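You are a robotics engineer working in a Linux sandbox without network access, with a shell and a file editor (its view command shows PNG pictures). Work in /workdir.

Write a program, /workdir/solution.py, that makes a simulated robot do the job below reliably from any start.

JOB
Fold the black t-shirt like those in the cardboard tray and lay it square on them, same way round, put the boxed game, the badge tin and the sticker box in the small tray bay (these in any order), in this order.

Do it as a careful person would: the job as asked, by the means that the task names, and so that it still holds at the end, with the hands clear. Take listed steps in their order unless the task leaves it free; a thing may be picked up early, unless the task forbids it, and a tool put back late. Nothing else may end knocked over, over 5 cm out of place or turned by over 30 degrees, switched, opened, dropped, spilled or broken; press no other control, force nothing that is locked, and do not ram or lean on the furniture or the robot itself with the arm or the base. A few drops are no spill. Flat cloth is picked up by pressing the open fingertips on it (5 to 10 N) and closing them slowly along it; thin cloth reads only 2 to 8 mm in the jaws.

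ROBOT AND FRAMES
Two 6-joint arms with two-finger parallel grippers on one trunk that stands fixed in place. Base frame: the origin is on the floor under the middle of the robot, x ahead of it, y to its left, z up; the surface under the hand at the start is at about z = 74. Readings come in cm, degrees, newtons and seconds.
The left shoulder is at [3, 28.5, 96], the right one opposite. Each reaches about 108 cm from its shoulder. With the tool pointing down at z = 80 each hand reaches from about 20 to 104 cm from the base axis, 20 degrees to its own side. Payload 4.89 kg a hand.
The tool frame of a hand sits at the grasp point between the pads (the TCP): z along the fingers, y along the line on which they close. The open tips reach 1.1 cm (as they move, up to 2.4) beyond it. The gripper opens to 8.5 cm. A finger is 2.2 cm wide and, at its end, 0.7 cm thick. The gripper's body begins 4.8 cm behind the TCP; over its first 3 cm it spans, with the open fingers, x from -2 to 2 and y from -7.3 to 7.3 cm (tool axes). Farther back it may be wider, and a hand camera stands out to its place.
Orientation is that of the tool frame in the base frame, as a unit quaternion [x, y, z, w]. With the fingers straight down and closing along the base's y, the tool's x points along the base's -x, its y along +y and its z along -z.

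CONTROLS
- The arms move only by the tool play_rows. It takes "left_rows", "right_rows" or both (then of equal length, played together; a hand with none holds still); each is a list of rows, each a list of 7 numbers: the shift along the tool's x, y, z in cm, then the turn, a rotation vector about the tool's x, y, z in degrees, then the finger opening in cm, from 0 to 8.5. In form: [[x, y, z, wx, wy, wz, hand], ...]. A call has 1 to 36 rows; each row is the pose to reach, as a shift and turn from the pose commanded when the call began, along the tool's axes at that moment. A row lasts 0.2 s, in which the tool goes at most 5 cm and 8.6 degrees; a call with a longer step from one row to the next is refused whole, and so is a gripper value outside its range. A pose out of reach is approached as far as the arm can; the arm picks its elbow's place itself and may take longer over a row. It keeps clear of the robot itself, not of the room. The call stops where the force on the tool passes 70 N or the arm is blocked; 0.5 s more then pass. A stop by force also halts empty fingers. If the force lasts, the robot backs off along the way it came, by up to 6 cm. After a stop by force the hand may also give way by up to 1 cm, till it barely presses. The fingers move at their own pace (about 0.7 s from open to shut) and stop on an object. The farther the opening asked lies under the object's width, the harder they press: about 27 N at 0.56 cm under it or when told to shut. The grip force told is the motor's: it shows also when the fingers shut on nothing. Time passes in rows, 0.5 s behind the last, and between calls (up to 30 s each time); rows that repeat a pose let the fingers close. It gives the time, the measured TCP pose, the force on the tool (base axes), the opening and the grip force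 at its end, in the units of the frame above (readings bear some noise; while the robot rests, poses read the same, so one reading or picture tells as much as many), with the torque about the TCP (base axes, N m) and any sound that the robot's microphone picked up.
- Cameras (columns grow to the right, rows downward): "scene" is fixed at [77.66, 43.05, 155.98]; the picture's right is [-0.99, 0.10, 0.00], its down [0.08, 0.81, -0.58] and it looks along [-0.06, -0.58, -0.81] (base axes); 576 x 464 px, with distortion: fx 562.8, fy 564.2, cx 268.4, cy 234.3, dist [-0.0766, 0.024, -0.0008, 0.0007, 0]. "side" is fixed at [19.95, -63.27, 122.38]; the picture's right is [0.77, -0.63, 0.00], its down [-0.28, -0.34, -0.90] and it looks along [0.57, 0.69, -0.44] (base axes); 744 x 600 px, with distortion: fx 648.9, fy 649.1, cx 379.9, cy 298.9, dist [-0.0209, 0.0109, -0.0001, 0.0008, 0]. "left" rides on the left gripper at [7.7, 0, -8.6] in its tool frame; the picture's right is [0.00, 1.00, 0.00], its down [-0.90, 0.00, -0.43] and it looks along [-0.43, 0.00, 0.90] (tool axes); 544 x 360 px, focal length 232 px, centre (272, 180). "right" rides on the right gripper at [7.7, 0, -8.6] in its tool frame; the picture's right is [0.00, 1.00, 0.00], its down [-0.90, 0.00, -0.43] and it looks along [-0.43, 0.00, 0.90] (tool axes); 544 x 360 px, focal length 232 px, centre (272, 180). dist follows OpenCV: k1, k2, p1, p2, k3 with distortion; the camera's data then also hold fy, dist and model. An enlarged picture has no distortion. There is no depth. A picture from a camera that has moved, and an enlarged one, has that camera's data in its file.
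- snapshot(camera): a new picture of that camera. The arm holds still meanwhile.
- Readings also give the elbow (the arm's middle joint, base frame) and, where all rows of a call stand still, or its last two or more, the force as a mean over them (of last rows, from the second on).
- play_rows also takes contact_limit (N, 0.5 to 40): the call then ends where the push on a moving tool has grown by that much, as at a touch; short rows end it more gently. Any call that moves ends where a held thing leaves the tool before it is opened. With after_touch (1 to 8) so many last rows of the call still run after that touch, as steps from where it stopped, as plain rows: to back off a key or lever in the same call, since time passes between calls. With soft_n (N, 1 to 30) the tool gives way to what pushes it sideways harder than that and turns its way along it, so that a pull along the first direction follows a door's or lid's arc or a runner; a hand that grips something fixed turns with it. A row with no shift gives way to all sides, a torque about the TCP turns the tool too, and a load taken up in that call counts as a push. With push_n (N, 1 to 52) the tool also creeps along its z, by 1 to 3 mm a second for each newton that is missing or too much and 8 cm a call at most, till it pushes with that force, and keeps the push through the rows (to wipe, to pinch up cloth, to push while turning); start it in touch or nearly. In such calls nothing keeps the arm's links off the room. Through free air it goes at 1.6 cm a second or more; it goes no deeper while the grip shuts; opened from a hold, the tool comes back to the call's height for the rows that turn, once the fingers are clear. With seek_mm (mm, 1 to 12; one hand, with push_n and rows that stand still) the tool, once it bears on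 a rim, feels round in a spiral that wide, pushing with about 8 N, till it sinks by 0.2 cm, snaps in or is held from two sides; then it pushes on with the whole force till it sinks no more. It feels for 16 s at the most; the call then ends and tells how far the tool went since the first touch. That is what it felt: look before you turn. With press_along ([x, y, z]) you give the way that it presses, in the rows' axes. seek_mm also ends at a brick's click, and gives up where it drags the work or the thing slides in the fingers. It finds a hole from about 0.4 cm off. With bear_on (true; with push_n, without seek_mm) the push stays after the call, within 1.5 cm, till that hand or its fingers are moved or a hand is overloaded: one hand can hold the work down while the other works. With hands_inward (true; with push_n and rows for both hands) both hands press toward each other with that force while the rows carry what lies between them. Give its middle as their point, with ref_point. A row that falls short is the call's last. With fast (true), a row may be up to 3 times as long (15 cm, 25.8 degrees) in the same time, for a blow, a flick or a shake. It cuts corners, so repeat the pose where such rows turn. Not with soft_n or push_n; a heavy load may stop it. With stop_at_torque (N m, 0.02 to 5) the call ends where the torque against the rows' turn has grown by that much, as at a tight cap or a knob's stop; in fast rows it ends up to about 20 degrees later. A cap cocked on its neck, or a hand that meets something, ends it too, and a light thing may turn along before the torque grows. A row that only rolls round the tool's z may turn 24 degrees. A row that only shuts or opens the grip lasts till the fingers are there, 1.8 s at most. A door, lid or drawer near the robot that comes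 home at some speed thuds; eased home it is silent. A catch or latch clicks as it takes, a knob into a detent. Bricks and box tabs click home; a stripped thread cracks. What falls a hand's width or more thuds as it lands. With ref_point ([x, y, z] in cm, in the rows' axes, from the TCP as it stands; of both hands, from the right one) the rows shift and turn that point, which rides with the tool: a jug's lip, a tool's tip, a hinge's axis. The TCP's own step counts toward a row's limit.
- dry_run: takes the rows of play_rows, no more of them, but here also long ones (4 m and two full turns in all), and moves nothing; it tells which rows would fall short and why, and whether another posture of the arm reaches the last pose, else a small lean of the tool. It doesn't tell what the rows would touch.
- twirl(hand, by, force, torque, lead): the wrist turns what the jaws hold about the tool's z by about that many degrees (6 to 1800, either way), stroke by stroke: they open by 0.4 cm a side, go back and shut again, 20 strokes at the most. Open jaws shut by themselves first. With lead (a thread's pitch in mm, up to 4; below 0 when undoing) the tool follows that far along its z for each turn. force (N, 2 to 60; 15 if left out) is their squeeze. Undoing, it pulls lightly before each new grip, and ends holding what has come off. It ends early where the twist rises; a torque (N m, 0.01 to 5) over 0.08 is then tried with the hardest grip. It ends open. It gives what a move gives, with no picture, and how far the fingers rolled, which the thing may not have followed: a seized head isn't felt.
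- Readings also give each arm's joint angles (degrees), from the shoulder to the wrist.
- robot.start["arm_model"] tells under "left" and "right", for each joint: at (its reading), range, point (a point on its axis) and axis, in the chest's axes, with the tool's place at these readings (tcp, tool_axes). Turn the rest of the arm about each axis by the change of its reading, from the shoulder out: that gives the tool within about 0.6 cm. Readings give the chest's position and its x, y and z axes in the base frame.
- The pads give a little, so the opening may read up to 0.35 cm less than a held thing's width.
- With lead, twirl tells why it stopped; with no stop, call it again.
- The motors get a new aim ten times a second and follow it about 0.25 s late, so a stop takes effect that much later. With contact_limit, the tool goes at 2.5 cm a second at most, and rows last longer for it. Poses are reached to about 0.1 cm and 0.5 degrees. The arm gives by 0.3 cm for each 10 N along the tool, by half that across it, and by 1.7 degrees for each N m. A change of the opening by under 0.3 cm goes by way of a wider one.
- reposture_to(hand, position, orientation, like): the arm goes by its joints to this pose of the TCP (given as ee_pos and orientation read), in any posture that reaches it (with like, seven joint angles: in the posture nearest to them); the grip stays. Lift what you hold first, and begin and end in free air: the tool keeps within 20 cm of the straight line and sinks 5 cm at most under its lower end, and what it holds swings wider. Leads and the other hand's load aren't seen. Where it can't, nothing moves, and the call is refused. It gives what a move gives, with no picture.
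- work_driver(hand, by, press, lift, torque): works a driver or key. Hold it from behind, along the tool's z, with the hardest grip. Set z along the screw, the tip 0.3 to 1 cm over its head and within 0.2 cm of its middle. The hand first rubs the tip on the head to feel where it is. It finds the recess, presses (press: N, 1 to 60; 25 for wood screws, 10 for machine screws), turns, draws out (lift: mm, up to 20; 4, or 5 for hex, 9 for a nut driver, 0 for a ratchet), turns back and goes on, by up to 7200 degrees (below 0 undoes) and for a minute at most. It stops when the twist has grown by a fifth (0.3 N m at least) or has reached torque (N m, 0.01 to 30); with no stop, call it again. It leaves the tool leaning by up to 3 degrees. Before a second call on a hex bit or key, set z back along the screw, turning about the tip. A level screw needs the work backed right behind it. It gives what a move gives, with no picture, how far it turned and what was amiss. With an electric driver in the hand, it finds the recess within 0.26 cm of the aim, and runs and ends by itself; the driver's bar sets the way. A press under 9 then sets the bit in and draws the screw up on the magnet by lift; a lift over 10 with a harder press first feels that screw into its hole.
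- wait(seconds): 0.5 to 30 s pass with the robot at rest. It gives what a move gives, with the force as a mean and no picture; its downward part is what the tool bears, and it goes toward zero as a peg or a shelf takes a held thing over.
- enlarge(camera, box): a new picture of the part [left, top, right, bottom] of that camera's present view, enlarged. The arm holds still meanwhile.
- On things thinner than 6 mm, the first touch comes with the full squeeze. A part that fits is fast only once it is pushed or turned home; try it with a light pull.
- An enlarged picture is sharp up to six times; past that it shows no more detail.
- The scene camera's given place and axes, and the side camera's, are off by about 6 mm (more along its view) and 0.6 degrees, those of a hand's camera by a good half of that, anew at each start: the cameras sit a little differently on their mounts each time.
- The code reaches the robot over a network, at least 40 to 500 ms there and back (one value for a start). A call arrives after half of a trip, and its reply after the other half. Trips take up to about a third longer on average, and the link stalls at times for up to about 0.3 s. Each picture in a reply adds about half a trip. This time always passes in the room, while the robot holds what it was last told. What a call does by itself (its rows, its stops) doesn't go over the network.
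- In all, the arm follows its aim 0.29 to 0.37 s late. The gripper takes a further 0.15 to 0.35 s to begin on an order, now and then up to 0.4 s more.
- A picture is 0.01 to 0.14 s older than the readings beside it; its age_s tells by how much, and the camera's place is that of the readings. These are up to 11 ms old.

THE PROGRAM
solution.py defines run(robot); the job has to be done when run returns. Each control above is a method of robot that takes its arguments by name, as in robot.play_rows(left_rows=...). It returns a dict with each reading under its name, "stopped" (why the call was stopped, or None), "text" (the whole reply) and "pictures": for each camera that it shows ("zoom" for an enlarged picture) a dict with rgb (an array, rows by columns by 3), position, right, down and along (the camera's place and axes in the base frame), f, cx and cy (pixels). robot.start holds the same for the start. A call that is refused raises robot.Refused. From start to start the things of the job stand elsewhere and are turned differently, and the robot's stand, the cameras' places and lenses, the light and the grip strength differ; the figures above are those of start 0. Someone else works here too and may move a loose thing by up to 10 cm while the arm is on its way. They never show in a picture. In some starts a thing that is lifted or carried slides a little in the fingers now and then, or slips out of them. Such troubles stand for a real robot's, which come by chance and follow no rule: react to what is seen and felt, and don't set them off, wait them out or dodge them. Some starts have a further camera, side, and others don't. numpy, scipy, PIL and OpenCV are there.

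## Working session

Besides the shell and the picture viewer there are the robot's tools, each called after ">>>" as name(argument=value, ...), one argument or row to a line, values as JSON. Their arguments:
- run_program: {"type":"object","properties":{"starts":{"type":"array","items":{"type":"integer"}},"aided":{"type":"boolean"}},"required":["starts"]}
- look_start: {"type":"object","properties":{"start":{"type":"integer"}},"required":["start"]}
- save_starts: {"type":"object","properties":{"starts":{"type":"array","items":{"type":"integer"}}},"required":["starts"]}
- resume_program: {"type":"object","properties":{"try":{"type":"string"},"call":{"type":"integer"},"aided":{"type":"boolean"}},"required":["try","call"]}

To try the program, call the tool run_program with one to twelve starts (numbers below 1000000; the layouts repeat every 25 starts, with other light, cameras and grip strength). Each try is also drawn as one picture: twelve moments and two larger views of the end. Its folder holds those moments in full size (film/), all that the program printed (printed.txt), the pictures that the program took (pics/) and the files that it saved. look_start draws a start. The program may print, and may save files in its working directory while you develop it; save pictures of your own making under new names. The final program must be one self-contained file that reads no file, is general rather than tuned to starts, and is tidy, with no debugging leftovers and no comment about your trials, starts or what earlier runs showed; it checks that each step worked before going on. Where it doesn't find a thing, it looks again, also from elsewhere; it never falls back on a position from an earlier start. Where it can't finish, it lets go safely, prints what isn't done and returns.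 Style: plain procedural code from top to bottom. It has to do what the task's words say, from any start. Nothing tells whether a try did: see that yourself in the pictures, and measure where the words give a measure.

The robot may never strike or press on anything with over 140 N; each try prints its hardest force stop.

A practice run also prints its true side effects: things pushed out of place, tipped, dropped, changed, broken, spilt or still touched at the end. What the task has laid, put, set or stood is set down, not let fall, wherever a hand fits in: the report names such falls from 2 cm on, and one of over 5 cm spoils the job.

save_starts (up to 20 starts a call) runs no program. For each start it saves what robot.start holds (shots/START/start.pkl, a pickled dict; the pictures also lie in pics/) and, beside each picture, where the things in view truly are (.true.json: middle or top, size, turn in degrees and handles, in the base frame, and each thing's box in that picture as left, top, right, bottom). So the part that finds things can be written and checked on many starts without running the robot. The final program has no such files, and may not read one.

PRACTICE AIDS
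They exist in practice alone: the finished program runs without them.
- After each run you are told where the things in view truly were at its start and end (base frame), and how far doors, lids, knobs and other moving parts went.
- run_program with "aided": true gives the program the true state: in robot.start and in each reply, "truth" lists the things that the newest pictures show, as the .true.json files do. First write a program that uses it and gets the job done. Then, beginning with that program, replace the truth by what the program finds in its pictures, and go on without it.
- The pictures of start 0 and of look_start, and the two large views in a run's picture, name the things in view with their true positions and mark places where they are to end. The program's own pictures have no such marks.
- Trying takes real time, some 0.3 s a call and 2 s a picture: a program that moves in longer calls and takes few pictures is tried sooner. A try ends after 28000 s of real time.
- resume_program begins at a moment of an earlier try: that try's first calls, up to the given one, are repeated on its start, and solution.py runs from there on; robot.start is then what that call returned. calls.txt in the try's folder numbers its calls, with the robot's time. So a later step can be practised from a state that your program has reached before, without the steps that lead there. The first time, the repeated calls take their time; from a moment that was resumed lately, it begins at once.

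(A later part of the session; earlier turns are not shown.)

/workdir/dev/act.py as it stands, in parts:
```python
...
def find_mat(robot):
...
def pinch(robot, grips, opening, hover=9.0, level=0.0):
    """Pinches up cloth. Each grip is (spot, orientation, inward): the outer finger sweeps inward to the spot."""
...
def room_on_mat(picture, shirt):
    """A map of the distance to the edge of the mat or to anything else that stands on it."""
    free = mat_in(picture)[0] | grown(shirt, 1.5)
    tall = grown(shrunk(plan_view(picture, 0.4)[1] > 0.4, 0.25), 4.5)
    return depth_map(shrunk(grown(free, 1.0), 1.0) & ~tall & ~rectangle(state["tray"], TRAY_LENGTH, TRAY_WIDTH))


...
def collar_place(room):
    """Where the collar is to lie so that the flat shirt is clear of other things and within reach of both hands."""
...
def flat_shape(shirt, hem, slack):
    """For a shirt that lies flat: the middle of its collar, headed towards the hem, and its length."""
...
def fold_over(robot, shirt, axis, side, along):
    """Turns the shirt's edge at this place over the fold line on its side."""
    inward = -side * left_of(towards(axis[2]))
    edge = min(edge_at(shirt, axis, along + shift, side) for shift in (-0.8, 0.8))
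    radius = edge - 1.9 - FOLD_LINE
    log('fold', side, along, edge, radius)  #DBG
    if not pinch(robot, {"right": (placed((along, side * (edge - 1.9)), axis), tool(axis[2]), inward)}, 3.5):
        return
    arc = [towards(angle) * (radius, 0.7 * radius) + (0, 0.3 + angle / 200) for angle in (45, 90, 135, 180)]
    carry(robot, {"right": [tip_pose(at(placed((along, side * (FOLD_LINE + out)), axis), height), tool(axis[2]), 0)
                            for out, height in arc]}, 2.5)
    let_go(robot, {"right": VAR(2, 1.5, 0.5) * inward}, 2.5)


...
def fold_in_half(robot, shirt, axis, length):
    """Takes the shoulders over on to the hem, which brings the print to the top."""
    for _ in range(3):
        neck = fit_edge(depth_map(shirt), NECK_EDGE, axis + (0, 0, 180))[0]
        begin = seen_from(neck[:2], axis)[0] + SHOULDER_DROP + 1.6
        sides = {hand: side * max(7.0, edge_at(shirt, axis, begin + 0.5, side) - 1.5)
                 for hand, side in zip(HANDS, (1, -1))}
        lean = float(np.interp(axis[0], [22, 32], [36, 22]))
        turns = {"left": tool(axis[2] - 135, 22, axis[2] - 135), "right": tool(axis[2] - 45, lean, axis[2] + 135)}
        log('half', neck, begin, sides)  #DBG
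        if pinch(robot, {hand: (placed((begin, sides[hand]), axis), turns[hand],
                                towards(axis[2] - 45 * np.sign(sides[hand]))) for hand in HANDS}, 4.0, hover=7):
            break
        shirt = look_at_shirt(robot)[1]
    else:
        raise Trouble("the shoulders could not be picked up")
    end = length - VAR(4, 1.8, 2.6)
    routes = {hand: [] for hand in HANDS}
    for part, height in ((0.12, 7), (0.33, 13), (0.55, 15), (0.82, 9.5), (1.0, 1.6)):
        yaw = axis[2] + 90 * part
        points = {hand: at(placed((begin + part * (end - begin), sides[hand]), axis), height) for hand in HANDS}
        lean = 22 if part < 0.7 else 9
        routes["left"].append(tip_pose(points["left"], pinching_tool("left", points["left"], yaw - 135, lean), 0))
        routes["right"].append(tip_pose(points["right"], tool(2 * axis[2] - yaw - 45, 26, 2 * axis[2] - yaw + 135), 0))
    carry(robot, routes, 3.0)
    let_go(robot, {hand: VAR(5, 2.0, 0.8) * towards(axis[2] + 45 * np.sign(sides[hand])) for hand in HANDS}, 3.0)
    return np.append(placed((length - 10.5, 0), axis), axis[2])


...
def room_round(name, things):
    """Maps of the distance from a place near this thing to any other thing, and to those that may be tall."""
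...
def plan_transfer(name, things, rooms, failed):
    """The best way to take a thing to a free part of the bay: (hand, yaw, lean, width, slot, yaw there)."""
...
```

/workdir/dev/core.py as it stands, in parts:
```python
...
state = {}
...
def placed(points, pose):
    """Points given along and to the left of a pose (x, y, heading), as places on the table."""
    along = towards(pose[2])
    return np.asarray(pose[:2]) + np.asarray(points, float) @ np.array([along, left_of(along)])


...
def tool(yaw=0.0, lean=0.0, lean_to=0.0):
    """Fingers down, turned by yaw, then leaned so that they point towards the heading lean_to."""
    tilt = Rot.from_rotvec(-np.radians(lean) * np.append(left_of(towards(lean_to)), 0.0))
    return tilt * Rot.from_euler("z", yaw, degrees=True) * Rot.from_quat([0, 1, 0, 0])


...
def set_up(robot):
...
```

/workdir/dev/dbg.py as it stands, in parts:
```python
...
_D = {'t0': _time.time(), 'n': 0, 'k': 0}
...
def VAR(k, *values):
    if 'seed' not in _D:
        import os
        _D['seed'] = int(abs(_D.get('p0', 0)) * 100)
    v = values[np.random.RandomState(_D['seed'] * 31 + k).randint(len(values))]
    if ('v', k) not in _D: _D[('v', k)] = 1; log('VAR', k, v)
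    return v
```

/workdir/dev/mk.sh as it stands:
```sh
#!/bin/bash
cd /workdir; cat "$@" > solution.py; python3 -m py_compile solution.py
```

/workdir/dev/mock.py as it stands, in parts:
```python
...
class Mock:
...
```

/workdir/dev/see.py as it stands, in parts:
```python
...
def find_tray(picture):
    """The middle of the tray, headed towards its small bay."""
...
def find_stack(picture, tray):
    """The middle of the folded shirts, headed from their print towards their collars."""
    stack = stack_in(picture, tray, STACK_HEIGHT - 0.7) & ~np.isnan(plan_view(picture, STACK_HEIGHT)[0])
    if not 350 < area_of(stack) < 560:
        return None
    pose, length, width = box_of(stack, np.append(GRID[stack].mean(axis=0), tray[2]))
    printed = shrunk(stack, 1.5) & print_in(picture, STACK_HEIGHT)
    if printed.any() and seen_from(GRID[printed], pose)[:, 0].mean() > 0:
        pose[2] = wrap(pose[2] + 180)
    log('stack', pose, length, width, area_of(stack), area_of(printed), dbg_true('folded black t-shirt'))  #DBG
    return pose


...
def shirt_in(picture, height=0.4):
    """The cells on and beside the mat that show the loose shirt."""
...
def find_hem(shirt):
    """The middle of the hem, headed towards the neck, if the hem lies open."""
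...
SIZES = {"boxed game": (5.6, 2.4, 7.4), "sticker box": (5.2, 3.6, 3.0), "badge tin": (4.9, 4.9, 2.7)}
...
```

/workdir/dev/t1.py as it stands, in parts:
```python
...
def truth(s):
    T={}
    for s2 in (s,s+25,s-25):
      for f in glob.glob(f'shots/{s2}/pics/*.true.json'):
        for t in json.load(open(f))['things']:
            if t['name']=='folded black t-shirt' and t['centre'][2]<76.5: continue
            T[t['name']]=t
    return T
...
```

```bash
cd /workdir && python3 - <<'E'
s=open('dev/act.py').read()
s=s.replace('''    if not pinch(robot, {"right": (placed((along, side * (edge - 1.9)), axis), tool(axis[2]), inward)}, 3.5):
''','''    turn = tool(axis[2], np.interp(axis[0] + along, [30, 42], [22, 0]), axis[2] + 180)
    if not pinch(robot, {"right": (placed((along, side * (edge - 1.9)), axis), turn, inward)}, 3.5):
''').replace("axis), height), tool(axis[2]), 0)","axis), height), turn, 0)")
s=s.replace('''np.interp(axis[0], [22, 32], [36, 22]))''','''np.interp(axis[0], [22, 31], [32, 20]))''').replace('''tool(axis[2] - 135, 22, axis[2] - 135), "right": tool(axis[2] - 45, lean, axis[2] + 135)''','''tool(axis[2] - 135, lean, axis[2] - 135), "right": tool(axis[2] - 45, lean + 6, axis[2] + 135)''')
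open('dev/act.py','w').write(s)
E
dev/mk.sh dev/core.py dev/dbg.py dev/see.py dev/act.py; python3 dev/t2.py | grep -v "go_to (1[0-9]"; cat > /tmp/c.py <<'E'
import os,time,sys; os.chdir('/workdir'); sys.path.insert(0,'/workdir/dev')
exec(open('/workdir/dev/t1.py').read().split("if __name")[0]); exec(open('/workdir/solution.py').read())
from mock import Mock
def log(*a): print('  ',*[np.round(x,1).tolist() if isinstance(x,(np.ndarray,float)) else x for x in a]) if a[0] in('mat','stack','tray','flat') else 0
ims=[]
dbg_save=lambda n,im: ims.append(im.astype(np.uint8)); dbg_dump=lambda o:0
for s in (0,10,14,21,2,19):
    T=truth(s); r=Mock(s); r.verbose=False; set_up(r); print(s)
    P=[pickle.load(open(f'runs/007_start{s}/{n}.pkl','rb')) for n in ('d01_heap','d02_spread','d03_laid')]
    r.enlarge=lambda **k:{'pictures':{'zoom':P[0]}}; find_mat(r)
    state['tray']=np.array([*T['stall tray']['centre'][:2],T['stall tray']['yaw']+90])
    t0=time.time(); p=dict(P[1],white=state['white']['right']); m=shirt_in(p); print('   collar',collar_place(room_on_mat(p,m)),time.time()-t0)
    p=dict(P[2],white=state['white']['right']); m=shirt_in(p); flat_shape(m,find_hem(m),0)
    if s in (0,10):
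        p=dict(pickle.load(open(glob.glob(f'runs/007_start{s}/d*_end.pkl')[0],'rb')),white=state['white']['left']); _D.update(T); find_stack(p,state['tray']); find_tray(p)
    p=dict(r.start['pictures']['left'],white=state['white']['left'])
    things={n:(np.array([*T[n]['centre'][:2],T[n]['yaw']]),SIZES[n],p) for n in SIZES}
    for n in SIZES:
        t0=time.time(); pl=plan_transfer(n,things,room_round(n,things),[]); print('  ',n,pl[0],np.round(pl[1:4]),np.round(pl[4]),pl[5],round(time.time()-t0,1)); things[n]=(np.append(pl[4],pl[5]),SIZES[n],p)
E
python3 /tmp/c.py
```

```text
[-5  5] (21, -34) 0 113.0
[-5  5] (21, -34) 1 46.8
[-5  5] (21, -40) 0 113.8
    travel<go_to (3.3, 'w3', 'sh', 9) {'l': [44, 59, 78], 'r': [27, 70, 11]}
    travel<go_to (5.1, 'kn', 'cam', 3) {'l': [47, 80, 7], 'r': [39, 63, 105]}
[-5  5] (21, -40) 1 47.0
[-5 -5] (22, -43) 0 112.8
    carry<spread_out (2.0, 'cam', 'up', 7) {'l': [52, 75, 73], 'r': [41, 52, 160]}
    travel<go_to (3.0, 'w3', 'sh', 9) {'l': [48, 62, 77], 'r': [29, 70, 26]}
[-5 -5] (22, -43) 1 46.8
    carry<spread_out (2.0, 'cam', 'up', 7) {'l': [52, 75, 73], 'r': [41, 52, 160]}
[ 0 -5] (26, -45) 0 113.0
    carry<spread_out (3.6, 'cam', 'up', 7) {'l': [53, 75, 72], 'r': [43, 53, 159]}
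[ 0 -5] (26, -45) 1 46.6
    carry<spread_out (3.6, 'cam', 'up', 7) {'l': [53, 75, 72], 'r': [43, 53, 159]}
[ 5 15] (33, -25) 0 113.2
[ 5 15] (33, -25) 1 46.6
[ 0 10] (27, -29) 0 112.4
[ 0 10] (27, -29) 1 46.6
0
   mat [[26.8, -66.8], [81.5, -12.2]]
   collar [ 26.75 -38.5 ] 0.13811540603637695
   flat [27.2, -41.3, -0.4] 43.5 0.2 15.5 1391.8 -0.6
   stack [44.1, -1.4, 3.6] 21.3 17.5 358.8 81.6 TRUE [44.0, -1.3, 77.5] -87.0
   boxed game left [268.   0.   2.] [66. -8.] -88.0 0.2
   sticker box left [102.   0.   4.] [65.  7.] -88.0 0.2
   badge tin left [20.  0.  5.] [65. -0.] -88.0 0.4
10
   mat [[22.0, -71.8], [77.5, -16.2]]
   collar [ 24. -41.] 0.1311342716217041
   flat [27.9, -43.1, -3.7] 44.0 0.3 15.0 1342.1 -3.1
   stack [39.0, -3.4, 6.6] 21.3 17.5 360.8 80.6 TRUE [39.7, -3.2, 77.5] -83.0
   boxed game left [-74.   0.   2.] [61. -8.] -85.0 0.2
   sticker box right [80.  0.  5.] [60.  7.] 95.0 0.2
   badge tin left [340.   0.   5.] [61. -1.] -85.0 0.4
14
   mat [[22.5, -61.5], [77.8, -6.0]]
   collar [ 24.5  -38.75] 0.11655306816101074
   flat [29.1, -35.8, -0.1] 43.6 0.3 15.2 1380.1 -1.8
   boxed game left [-36.   0.   2.] [60.  3.] -88.0 0.2
   sticker box right [390.   0.   5.] [60. 18.] 92.0 0.2
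   badge tin left [20.  0.  5.] [60. 10.] -88.0 0.4
21
   mat [[32.8, -50.8], [88.0, 4.8]]
   collar [ 34.75 -26.  ] 0.1218714714050293
   flat [30.9, -25.2, 0.9] 43.6 0.3 15.4 1405.9 -0.8
   boxed game left [317.   0.   2.] [70. 28.] 90.0 0.2
   sticker box right [86.  0.  4.] [70. 13.] 90.0 0.2
   badge tin left [0. 0. 5.] [70. 21.] 90.0 0.4
2
   mat [[22.5, -66.2], [77.5, -11.2]]
   collar [ 22.5  -40.75] 0.11513447761535645
   flat [27.9, -40.9, 0.9] 44.3 0.2 15.3 1422.2 0.1
   boxed game left [-75.   0.   2.] [61. -2.] -85.0 0.2
   sticker box left [316.   0.   5.] [60.  5.] -85.0 0.2
   badge tin right [300.   0.   5.] [60. 13.] 95.0 0.4
19
   mat [[27.5, -70.2], [82.2, -17.0]]
   collar [ 27.5   -41.625] 0.11918401718139648
   flat [27.4, -46.5, 1.6] 43.1 0.2 15.2 1331.3 4.4
   boxed game left [106.   0.   2.] [68.  2.] -89.0 0.2
   sticker box right [90.  0.  4.] [68. -5.] 91.0 0.2
   badge tin right [60.  0.  5.] [ 68. -13.] -89.0 0.4
```

```bash
cd /workdir && sed -i 's/350 < area_of(stack) < 560/300 < area_of(stack) < 560/' dev/see.py && dev/mk.sh dev/core.py dev/dbg.py dev/see.py dev/act.py
```

```text
(no output)
```

>>> run_program(
  starts=[8,23,14,4,15,16,7,18,0,12],
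  aided=true,
)

```text
start 8: the program ran to its end; ended at 280 s after 110 calls; force stops 0; side effects: none; picture: runs/008_start8/film.png
truly, at the start (base frame, cm): black t-shirt middle [43.8, -25.6, 77.2], its own corners (two of the hem, then the upper outer ends) [[35.9, -26.1, 74.1], [43.1, -25.1, 74.1], [48.7, -35.4, 74.1], [38.3, -17.9, 74.1]], the middle of its top edge [52.2, -27.7, 74.5], 20% lying open; boxed game middle [75.5, 3.6, 77.7], turned -136.0 degrees; small tray bay top [58.4, 5.6, 74.4], turned -91.0 degrees; badge tin middle [77.6, 24.2, 75.3], turned 77.0 degrees; sticker box middle [69.2, 19.5, 75.5], turned 72.0 degrees; care caddy middle [57.6, 37.0, 75.5], turned -90.0 degrees; air blower middle [40.0, 29.5, 79.1], turned -90.0 degrees; contact fluid bottle middle [40.0, 37.0, 77.5], turned -90.0 degrees; screen spray bottle middle [40.0, 44.5, 79.0], turned -90.0 degrees; swab tube middle [33.0, 29.5, 77.8], turned -90.0 degrees; contact eraser middle [33.0, 37.0, 76.3], turned -90.0 degrees; key brush middle [33.0, 44.5, 77.8], turned -90.0 degrees; folded black t-shirt middle [37.1, 5.4, 77.5], turned -89.0 degrees; green nozzle cap middle [29.7, 33.3, 74.9], turned 90.0 degrees; stall tray middle [43.4, 5.8, 75.4], turned -91.0 degrees; folded black t-shirt middle [38.1, 5.7, 75.4], turned -92.0 degrees
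truly, at the end (base frame, cm): black t-shirt middle [43.7, -33.4, 74.9], its own corners (two of the hem, then the upper outer ends) [[62.9, -28.8, 76.6], [63.5, -35.1, 76.3], [35.7, -34.1, 75.1], [35.8, -33.2, 76.7]], the middle of its top edge [25.3, -34.9, 74.2], 48% lying open; boxed game middle [58.4, 12.7, 78.1], turned -90.0 degrees; small tray bay top [58.4, 5.6, 74.4], turned -91.0 degrees; badge tin middle [58.4, -2.5, 75.7], turned 146.0 degrees; sticker box middle [58.6, 5.1, 75.9], turned 90.0 degrees; stall tray middle [43.4, 5.8, 75.4], turned -91.0 degrees; folded black t-shirt middle [37.1, 5.4, 77.5], turned -89.0 degrees; folded black t-shirt middle [38.1, 5.7, 75.4], turned -92.0 degrees
[ WARN:0@1020.299] global loadsave.cpp:1063 imwrite_ Unsupported depth image for selected encoder is fallbacked to CV_8U.

start 23: the program ran to its end; ended at 177 s after 68 calls; force stops 0; side effects: none; picture: runs/008_start23/film.png
truly, at the start (base frame, cm): black t-shirt middle [48.2, -37.4, 77.2], its own corners (two of the hem, then the upper outer ends) [[56.1, -36.9, 74.1], [48.9, -37.9, 74.1], [43.3, -27.6, 74.1], [53.7, -45.1, 74.1]], the middle of its top edge [39.8, -35.3, 74.5], 20% lying open; boxed game middle [78.2, 13.1, 77.7], turned -176.0 degrees; small tray bay top [64.7, -1.3, 74.4], turned -88.0 degrees; badge tin middle [76.9, -9.4, 75.3], turned -40.0 degrees; sticker box middle [73.2, -23.5, 75.5], turned 11.0 degrees; care caddy middle [62.6, 27.0, 75.5], turned -90.0 degrees; air blower middle [45.0, 19.5, 79.1], turned -90.0 degrees; contact fluid bottle middle [45.0, 27.0, 77.5], turned -90.0 degrees; screen spray bottle middle [45.0, 34.5, 79.0], turned -90.0 degrees; swab tube middle [38.0, 19.5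, 77.8], turned -90.0 degrees; contact eraser middle [38.0, 27.0, 76.3], turned -90.0 degrees; key brush middle [38.0, 34.5, 77.8], turned -90.0 degrees; green nozzle cap middle [34.7, 23.3, 74.9], turned 90.0 degrees; stall tray middle [49.7, -1.9, 75.4], turned -88.0 degrees; blue cap middle [31.5, 19.5, 75.4], turned 90.0 degrees; folded black t-shirt middle [43.5, -2.6, 77.5], turned -86.0 degrees
truly, at the end (base frame, cm): black t-shirt middle [38.1, -9.8, 78.7], its own corners (two of the hem, then the upper outer ends) [[50.9, 5.8, 78.9], [52.8, -8.3, 79.0], [35.1, -19.1, 77.8], [27.0, -16.5, 74.7]], the middle of its top edge [39.5, -20.4, 75.6], 36% lying open; boxed game middle [78.2, 13.1, 77.7], turned -176.0 degrees; small tray bay top [64.7, -1.3, 74.4], turned -88.0 degrees; badge tin middle [76.9, -9.4, 75.3], turned -40.0 degrees; sticker box middle [73.2, -23.5, 75.5], turned 11.0 degrees
Not done: the t-shirt is not on the others and the small things are not in the bay: the tray was not found

start 14: the program ran to its end; ended at 210 s after 93 calls; force stops 0; side effects: none; picture: runs/008_start14/film.png
truly, at the start (base frame, cm): black t-shirt middle [43.2, -27.4, 77.2], its own corners (two of the hem, then the upper outer ends) [[51.1, -26.9, 74.1], [43.9, -27.9, 74.1], [38.3, -17.6, 74.1], [48.7, -35.1, 74.1]], the middle of its top edge [34.8, -25.3, 74.5], 20% lying open; boxed game middle [69.4, -10.8, 77.7], turned -36.0 degrees; small tray bay top [59.8, 10.1, 74.4], turned -88.0 degrees; badge tin middle [77.2, 17.0, 75.3], turned -84.0 degrees; sticker box middle [72.8, 6.4, 75.5], turned 120.0 degrees; care caddy middle [57.6, 37.0, 75.5], turned -90.0 degrees; folded black t-shirt middle [38.5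, 8.9, 77.5], turned -87.0 degrees; stall tray middle [44.8, 9.6, 75.4], turned -88.0 degrees; care kit leaflet middle [93.9, 27.0, 87.3], turned -90.0 degrees; folded black t-shirt middle [39.7, 9.5, 75.4], turned -89.0 degrees; contact fluid bottle middle [40.0, 37.0, 77.5], turned -90.0 degrees; air blower middle [40.0, 29.5, 79.1], turned -90.0 degrees; screen spray bottle middle [40.0, 44.5, 79.0], turned -90.0 degrees; grey washing tub middle [87.5, -21.4, 78.2], turned -96.0 degrees
truly, at the end (base frame, cm): black t-shirt middle [52.6, -37.7, 75.4], its own corners (two of the hem, then the upper outer ends) [[69.6, -34.3, 74.7], [68.2, -49.0, 75.4], [52.9, -41.9, 74.5], [48.8, -26.9, 74.4]], the middle of its top edge [47.1, -28.1, 75.9], 41% lying open; boxed game middle [60.1, 2.7, 78.1], turned -88.0 degrees; small tray bay top [59.8, 10.1, 74.4], turned -88.0 degrees; badge tin middle [59.4, 17.8, 75.7], turned 8.0 degrees; sticker box middle [59.8, 10.5, 75.9], turned 92.0 degrees; stall tray middle [44.8, 9.6, 75.4], turned -88.0 degrees; folded black t-shirt middle [38.5, 8.9, 77.5], turned -87.0 degrees; folded black t-shirt middle [39.7, 9.5, 75.4], turned -89.0 degrees; care kit leaflet middle [93.9, 27.0, 87.3], turned -90.0 degrees
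[ WARN:0@935.841] global loadsave.cpp:1063 imwrite_ Unsupported depth image for selected encoder is fallbacked to CV_8U.

start 4: the program ran to its end; ended at 462 s after 215 calls; force stops 0; side effects: care leaflet was pushed out of place; sticker box was let fall 5 cm into its place; picture: runs/008_start4/film.png
truly, at the start (base frame, cm): black t-shirt middle [53.8, -15.6, 77.2], its own corners (two of the hem, then the upper outer ends) [[45.9, -16.1, 74.1], [53.1, -15.1, 74.1], [58.7, -25.4, 74.1], [48.3, -7.9, 74.1]], the middle of its top edge [62.2, -17.7, 74.5], 20% lying open; boxed game middle [87.3, 2.8, 77.7], turned -90.0 degrees; small tray bay top [74.4, 20.6, 74.4], turned -87.0 degrees; badge tin middle [86.3, 29.7, 75.3], turned 148.0 degrees; sticker box middle [77.9, -1.4, 75.5], turned -21.0 degrees; air blower middle [50.0, 39.5, 79.1], turned -90.0 degrees; folded black t-shirt middle [53.1, 19.1, 77.5], turned -86.0 degrees; contact fluid bottle middle [50.0, 47.0, 77.5], turned -90.0 degrees; swab tube middle [43.0, 39.5, 77.8], turned -90.0 degrees; care caddy middle [67.6, 47.0, 75.5], turned -90.0 degrees; folded black t-shirt middle [54.4, 19.8, 75.4], turned -89.0 degrees; stall tray middle [59.4, 19.9, 75.4], turned -87.0 degrees; screen spray bottle middle [50.0, 54.5, 79.0], turned -90.0 degrees; contact eraser middle [43.0, 47.0, 76.3], turned -90.0 degrees; key brush middle [43.0, 54.5, 77.8], turned -90.0 degrees; blue cap middle [36.5, 39.5, 75.4], turned 90.0 degrees
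truly, at the end (base frame, cm): black t-shirt middle [55.1, -28.0, 75.0], its own corners (two of the hem, then the upper outer ends) [[73.8, -18.2, 75.4], [74.6, -32.5, 75.8], [43.7, -27.8, 75.2], [47.1, -25.7, 75.1]], the middle of its top edge [37.6, -29.1, 74.2], 48% lying open; boxed game middle [75.2, 13.1, 78.1], turned -87.0 degrees; small tray bay top [74.0, 20.8, 74.4], turned -87.0 degrees; badge tin middle [74.6, 27.9, 75.7], turned -98.0 degrees; sticker box middle [75.6, 21.2, 75.9], turned -175.0 degrees; grey washing tub middle [94.1, 7.1, 78.4], turned -87.0 degrees; stall tray middle [59.0, 20.0, 75.4], turned -87.0 degrees; care kit leaflet middle [101.3, 44.3, 87.3], turned -100.0 degrees; folded black t-shirt middle [52.8, 19.1, 77.5], turned -86.0 degrees; folded black t-shirt middle [53.9, 19.8, 75.4], turned -88.0 degrees
[ WARN:0@1060.576] global loadsave.cpp:1063 imwrite_ Unsupported depth image for selected encoder is fallbacked to CV_8U.

start 15: the program ran to its end; ended at 226 s after 97 calls; force stops 0; side effects: none; picture: runs/008_start15/film.png
truly, at the start (base frame, cm): black t-shirt middle [43.8, -35.6, 77.2], its own corners (two of the hem, then the upper outer ends) [[35.9, -36.1, 74.1], [43.1, -35.1, 74.1], [48.7, -45.4, 74.1], [38.3, -27.9, 74.1]], the middle of its top edge [52.2, -37.7, 74.5], 20% lying open; boxed game middle [77.6, 15.4, 77.7], turned 170.0 degrees; small tray bay top [59.4, -6.2, 74.4], turned -91.0 degrees; badge tin middle [78.5, 3.2, 75.3], turned 44.0 degrees; sticker box middle [73.8, -16.9, 75.5], turned 29.0 degrees; care caddy middle [57.6, 27.0, 75.5], turned -90.0 degrees; air blower middle [40.0, 19.5, 79.1], turned -90.0 degrees; contact fluid bottle middle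 [40.0, 27.0, 77.5], turned -90.0 degrees; screen spray bottle middle [40.0, 34.5, 79.0], turned -90.0 degrees; swab tube middle [33.0, 19.5, 77.8], turned -90.0 degrees; contact eraser middle [33.0, 27.0, 76.3], turned -90.0 degrees; key brush middle [33.0, 34.5, 77.8], turned -90.0 degrees; blue cap middle [26.5, 19.5, 75.4], turned 90.0 degrees; folded black t-shirt middle [38.1, -6.2, 77.5], turned -90.0 degrees; purple cap middle [26.5, 27.0, 74.8], turned 90.0 degrees; stall tray middle [44.4, -5.9, 75.4], turned -91.0 degrees
truly, at the end (base frame, cm): black t-shirt middle [54.1, -42.5, 75.7], its own corners (two of the hem, then the upper outer ends) [[64.5, -38.7, 75.2], [61.2, -47.8, 75.2], [53.0, -41.9, 75.1], [50.1, -36.2, 74.9]], the middle of its top edge [62.0, -43.4, 74.7], 27% lying open; boxed game middle [59.5, 0.5, 78.1], turned 88.0 degrees; small tray bay top [59.4, -6.2, 74.4], turned -91.0 degrees; badge tin middle [59.2, -6.7, 75.7], turned 132.0 degrees; sticker box middle [59.1, -14.3, 75.9], turned 88.0 degrees; air blower middle [40.0, 19.5, 79.1], turned -90.0 degrees; contact fluid bottle middle [40.0, 27.0, 77.5], turned -90.0 degrees; swab tube middle [33.0, 19.5, 77.8], turned -90.0 degrees; contact eraser middle [33.0, 27.0, 76.3], turned -90.0 degrees; care caddy middle [57.6, 27.0, 75.5], turned -90.0 degrees; blue cap middle [26.5, 19.5, 75.4], turned 90.0 degrees; purple cap middle [26.5, 27.0, 74.8], turned 90.0 degrees; stall tray middle [44.4, -5.9, 75.4], turned -91.0 degrees; folded black t-shirt middle [38.1, -6.2, 77.5], turned -90.0 degrees; yellow screw cap middle [26.5, 34.5, 74.8], turned 90.0 degrees; folded black t-shirt middle [39.1, -5.9, 75.4], turned -93.0 degrees
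[ WARN:0@949.230] global loadsave.cpp:1063 imwrite_ Unsupported depth image for selected encoder is fallbacked to CV_8U.

start 16: the program ran to its end; ended at 212 s after 96 calls; force stops 0; side effects: none; picture: runs/008_start16/film.png
truly, at the start (base frame, cm): black t-shirt middle [48.8, -25.6, 77.2], its own corners (two of the hem, then the upper outer ends) [[40.9, -26.1, 74.1], [48.1, -25.1, 74.1], [53.7, -35.4, 74.1], [43.3, -17.9, 74.1]], the middle of its top edge [57.2, -27.7, 74.5], 20% lying open; boxed game middle [79.4, -0.4, 77.7], turned 44.0 degrees; small tray bay top [66.3, 10.2, 74.4], turned -79.0 degrees; badge tin middle [82.1, 25.2, 75.3], turned 168.0 degrees; sticker box middle [82.1, 12.7, 75.5], turned -162.0 degrees; air blower middle [45.0, 29.5, 79.1], turned -90.0 degrees; contact fluid bottle middle [45.0, 37.0, 77.5], turned -90.0 degrees; care caddy middle [62.6, 37.0, 75.5], turned -90.0 degrees; swab tube middle [38.0, 29.5, 77.8], turned -90.0 degrees; screen spray bottle middle [45.0, 44.5, 79.0], turned -90.0 degrees; contact eraser middle [38.0, 37.0, 76.3], turned -90.0 degrees; folded black t-shirt middle [45.4, 5.7, 77.5], turned -78.0 degrees; key brush middle [38.0, 44.5, 77.8], turned -90.0 degrees; folded black t-shirt middle [46.5, 7.0, 75.4], turned -81.0 degrees; stall tray middle [51.5, 7.4, 75.4], turned -79.0 degrees; blue cap middle [31.5, 29.5, 75.4], turned 90.0 degrees
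truly, at the end (base frame, cm): black t-shirt middle [50.4, -31.7, 74.8], its own corners (two of the hem, then the upper outer ends) [[73.5, -26.6, 75.8], [71.4, -39.5, 75.5], [38.5, -31.2, 75.2], [42.0, -30.9, 75.3]], the middle of its top edge [31.5, -31.1, 74.2], 53% lying open; boxed game middle [67.5, 2.6, 78.1], turned 101.0 degrees; small tray bay top [66.3, 10.2, 74.4], turned -79.0 degrees; badge tin middle [64.9, 17.3, 75.7], turned -112.0 degrees; sticker box middle [66.1, 10.3, 75.9], turned 101.0 degrees; stall tray middle [51.5, 7.4, 75.4], turned -79.0 degrees; folded black t-shirt middle [45.4, 5.7, 77.5], turned -78.0 degrees; care kit leaflet middle [98.9, 27.0, 87.3], turned -90.0 degrees; folded black t-shirt middle [46.5, 7.0, 75.4], turned -81.0 degrees; care caddy middle [62.6, 37.0, 75.5], turned -90.0 degrees
[ WARN:0@783.223] global loadsave.cpp:1063 imwrite_ Unsupported depth image for selected encoder is fallbacked to CV_8U.

start 7: the program ran to its end; ended at 226 s after 102 calls; force stops 0; side effects: none; picture: runs/008_start7/film.png
truly, at the start (base frame, cm): black t-shirt middle [48.2, -37.4, 77.2], its own corners (two of the hem, then the upper outer ends) [[56.1, -36.9, 74.1], [48.9, -37.9, 74.1], [43.3, -27.6, 74.1], [53.7, -45.1, 74.1]], the middle of its top edge [39.8, -35.3, 74.5], 20% lying open; boxed game middle [84.3, -5.6, 77.7], turned 85.0 degrees; small tray bay top [65.3, -7.1, 74.4], turned -100.0 degrees; badge tin middle [82.4, 12.6, 75.3], turned 168.0 degrees; sticker box middle [78.1, -13.8, 75.5], turned -145.0 degrees; air blower middle [45.0, 19.5, 79.1], turned -90.0 degrees; contact fluid bottle middle [45.0, 27.0, 77.5], turned -90.0 degrees; swab tube middle [38.0, 19.5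, 77.8], turned -90.0 degrees; care caddy middle [62.6, 27.0, 75.5], turned -90.0 degrees; screen spray bottle middle [45.0, 34.5, 79.0], turned -90.0 degrees; contact eraser middle [38.0, 27.0, 76.3], turned -90.0 degrees; key brush middle [38.0, 34.5, 77.8], turned -90.0 degrees; green nozzle cap middle [34.7, 23.3, 74.9], turned 90.0 degrees; folded black t-shirt middle [44.3, -3.9, 77.5], turned -99.0 degrees; blue cap middle [31.5, 19.5, 75.4], turned 90.0 degrees; folded black t-shirt middle [45.3, -4.3, 75.4], turned -101.0 degrees
truly, at the end (base frame, cm): black t-shirt middle [49.3, -43.5, 75.0], its own corners (two of the hem, then the upper outer ends) [[71.2, -35.3, 75.2], [68.7, -50.8, 76.8], [40.9, -46.5, 75.3], [39.4, -47.1, 77.0]], the middle of its top edge [29.9, -44.0, 74.6], 47% lying open; boxed game middle [66.3, 0.1, 78.1], turned -100.0 degrees; small tray bay top [65.3, -7.1, 74.4], turned -100.0 degrees; badge tin middle [63.8, -14.8, 75.7], turned -132.0 degrees; sticker box middle [65.1, -7.2, 75.9], turned -99.0 degrees; air blower middle [45.0, 19.5, 79.1], turned -90.0 degrees; contact fluid bottle middle [45.0, 27.0, 77.5], turned -90.0 degrees; swab tube middle [38.0, 19.5, 77.8], turned -90.0 degrees; screen spray bottle middle [45.0, 34.5, 79.0], turned -90.0 degrees; contact eraser middle [38.0, 27.0, 76.3], turned -90.0 degrees; care caddy middle [62.6, 27.0, 75.5], turned -90.0 degrees; green nozzle cap middle [34.7, 23.3, 74.9], turned 90.0 degrees; blue cap middle [31.5, 19.5, 75.4], turned 90.0 degrees; stall tray middle [50.6, -4.5, 75.4], turned -100.0 degrees; folded black t-shirt middle [44.3, -3.9, 77.5], turned -99.0 degrees; folded black t-shirt middle [45.3, -4.3, 75.4], turned -101.0 degrees
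[ WARN:0@851.305] global loadsave.cpp:1063 imwrite_ Unsupported depth image for selected encoder is fallbacked to CV_8U.

start 18: the program ran to its end; ended at 127 s after 59 calls; force stops 0; side effects: none; picture: runs/008_start18/film.png
truly, at the start (base frame, cm): black t-shirt middle [43.8, -25.5, 77.2], its own corners (two of the hem, then the upper outer ends) [[35.9, -26.0, 74.1], [43.1, -25.1, 74.1], [48.8, -35.4, 74.1], [38.3, -17.9, 74.1]], the middle of its top edge [52.2, -27.7, 74.5], 20% lying open; boxed game middle [78.3, 19.7, 77.7], turned -165.0 degrees; small tray bay top [63.3, 3.7, 74.4], turned -92.0 degrees; badge tin middle [78.8, 10.7, 75.3], turned 32.0 degrees; sticker box middle [74.5, -3.9, 75.5], turned -66.0 degrees; care caddy middle [57.6, 37.0, 75.5], turned -90.0 degrees; air blower middle [40.0, 29.5, 79.1], turned -90.0 degrees; care kit leaflet middle [93.9, 27.0, 87.3], turned -90.0 degrees; stall tray middle [48.3, 4.3, 75.4], turned -92.0 degrees; contact fluid bottle middle [40.0, 37.0, 77.5], turned -90.0 degrees; folded black t-shirt middle [42.0, 4.1, 77.5], turned -91.0 degrees; grey washing tub middle [92.4, -11.3, 78.2], turned -91.0 degrees; folded black t-shirt middle [43.0, 4.2, 75.4], turned -94.0 degrees; burnt video chip middle [81.0, -58.8, 74.5], turned -90.0 degrees; yellow cloth middle [94.9, -47.0, 75.7], its own corners [[83.5, -42.1, 74.9], [88.0, -47.4, 74.1], [100.5, -56.5, 74.1], [99.1, -42.5, 75.3]], 29% lying open; swab tube middle [33.0, 29.5, 77.8], turned -90.0 degrees
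truly, at the end (base frame, cm): black t-shirt middle [49.3, -35.3, 74.7], its own corners (two of the hem, then the upper outer ends) [[30.7, -20.2, 74.2], [61.5, -15.6, 74.2], [72.0, -43.5, 74.1], [31.7, -44.0, 75.2]], the middle of its top edge [51.0, -31.4, 74.6], 63% lying open; boxed game middle [63.0, 10.5, 78.1], turned 88.0 degrees; small tray bay top [63.3, 3.7, 74.4], turned -92.0 degrees; badge tin middle [62.9, 4.1, 75.7], turned 140.0 degrees; sticker box middle [62.4, -4.3, 75.9], turned -2.0 degrees; stall tray middle [48.3, 4.3, 75.4], turned -92.0 degrees; folded black t-shirt middle [42.0, 4.1, 77.5], turned -91.0 degrees; folded black t-shirt middle [43.0, 4.2, 75.4], turned -94.0 degrees
[ WARN:0@405.149] global loadsave.cpp:1063 imwrite_ Unsupported depth image for selected encoder is fallbacked to CV_8U.

start 0: the program ran to its end; ended at 180 s after 73 calls; force stops 0; side effects: none; picture: runs/008_start0/film.png
truly, at the start (base frame, cm): black t-shirt middle [48.8, -30.6, 77.2], its own corners (two of the hem, then the upper outer ends) [[40.9, -31.1, 74.1], [48.1, -30.1, 74.1], [53.7, -40.4, 74.1], [43.3, -22.9, 74.1]], the middle of its top edge [57.2, -32.7, 74.5], 20% lying open; boxed game middle [85.4, 2.3, 77.7], turned 88.0 degrees; small tray bay top [65.3, -0.1, 74.4], turned -88.0 degrees; badge tin middle [78.1, 2.7, 75.3], turned 51.0 degrees; sticker box middle [77.3, 14.5, 75.5], turned 102.0 degrees; air blower middle [45.0, 24.5, 79.1], turned -90.0 degrees; swab tube middle [38.0, 24.5, 77.8], turned -90.0 degrees; contact fluid bottle middle [45.0, 32.0, 77.5], turned -90.0 degrees; folded black t-shirt middle [44.0, -1.3, 77.5], turned -87.0 degrees; care caddy middle [62.6, 32.0, 75.5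], turned -90.0 degrees; stall tray middle [50.3, -0.6, 75.4], turned -88.0 degrees; folded black t-shirt middle [45.1, -0.7, 75.4], turned -89.0 degrees; contact eraser middle [38.0, 32.0, 76.3], turned -90.0 degrees; screen spray bottle middle [45.0, 39.5, 79.0], turned -90.0 degrees; green nozzle cap middle [34.7, 28.3, 74.9], turned 90.0 degrees; blue cap middle [31.5, 24.5, 75.4], turned 90.0 degrees
truly, at the end (base frame, cm): black t-shirt middle [53.3, -40.7, 74.8], its own corners (two of the hem, then the upper outer ends) [[57.2, -26.9, 75.2], [75.4, -51.5, 74.5], [63.6, -22.3, 74.5], [32.8, -51.8, 74.2]], the middle of its top edge [39.9, -33.5, 74.2], 54% lying open; boxed game middle [66.0, -7.1, 78.1], turned -88.0 degrees; small tray bay top [65.3, -0.1, 74.4], turned -88.0 degrees; badge tin middle [65.7, 0.5, 75.7], turned -16.0 degrees; sticker box middle [65.4, 8.0, 75.9], turned -88.0 degrees; stall tray middle [50.3, -0.6, 75.4], turned -88.0 degrees; folded black t-shirt middle [44.0, -1.3, 77.5], turned -87.0 degrees; folded black t-shirt middle [45.1, -0.7, 75.4], turned -89.0 degrees
[ WARN:0@666.019] global loadsave.cpp:1063 imwrite_ Unsupported depth image for selected encoder is fallbacked to CV_8U.

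start 12: the program ran to its end; ended at 242 s after 109 calls; force stops 0; side effects: none; picture: runs/008_start12/film.png
truly, at the start (base frame, cm): black t-shirt middle [53.8, -15.6, 77.2], its own corners (two of the hem, then the upper outer ends) [[45.9, -16.1, 74.1], [53.1, -15.1, 74.1], [58.7, -25.4, 74.1], [48.3, -7.9, 74.1]], the middle of its top edge [62.2, -17.7, 74.5], 20% lying open; boxed game middle [81.2, 15.9, 77.7], turned -64.0 degrees; small tray bay top [70.4, 15.3, 74.4], turned -94.0 degrees; badge tin middle [83.5, 2.2, 75.3], turned 24.0 degrees; sticker box middle [87.3, 26.9, 75.5], turned 45.0 degrees; folded black t-shirt middle [49.2, 16.3, 77.5], turned -93.0 degrees; folded black t-shirt middle [50.2, 16.4, 75.4], turned -95.0 degrees; stall tray middle [55.5, 16.4, 75.4], turned -94.0 degrees; air blower middle [50.0, 39.5, 79.1], turned -90.0 degrees; swab tube middle [43.0, 39.5, 77.8], turned -90.0 degrees; blue cap middle [36.5, 39.5, 75.4], turned 90.0 degrees; contact fluid bottle middle [50.0, 47.0, 77.5], turned -90.0 degrees; green nozzle cap middle [39.7, 43.3, 74.9], turned 90.0 degrees; contact eraser middle [43.0, 47.0, 76.3], turned -90.0 degrees; black thumb nut middle [71.3, -57.0, 79.2], turned -90.0 degrees; care caddy middle [67.6, 47.0, 75.5], turned -90.0 degrees
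truly, at the end (base frame, cm): black t-shirt middle [54.8, -24.1, 74.9], its own corners (two of the hem, then the upper outer ends) [[75.6, -18.8, 75.9], [75.3, -28.0, 75.9], [42.5, -28.1, 75.6], [43.4, -19.0, 77.1]], the middle of its top edge [35.9, -24.3, 75.0], 52% lying open; boxed game middle [69.9, 7.2, 78.1], turned -94.0 degrees; small tray bay top [70.4, 15.3, 74.4], turned -94.0 degrees; badge tin middle [70.3, 15.2, 75.7], turned -49.0 degrees; sticker box middle [70.6, 22.3, 75.9], turned -94.0 degrees; stall tray middle [55.5, 16.4, 75.4], turned -94.0 degrees; folded black t-shirt middle [49.2, 16.3, 77.5], turned -93.0 degrees; folded black t-shirt middle [50.2, 16.4, 75.4], turned -95.0 degrees
[ WARN:0@931.548] global loadsave.cpp:1063 imwrite_ Unsupported depth image for selected encoder is fallbacked to CV_8U.
```

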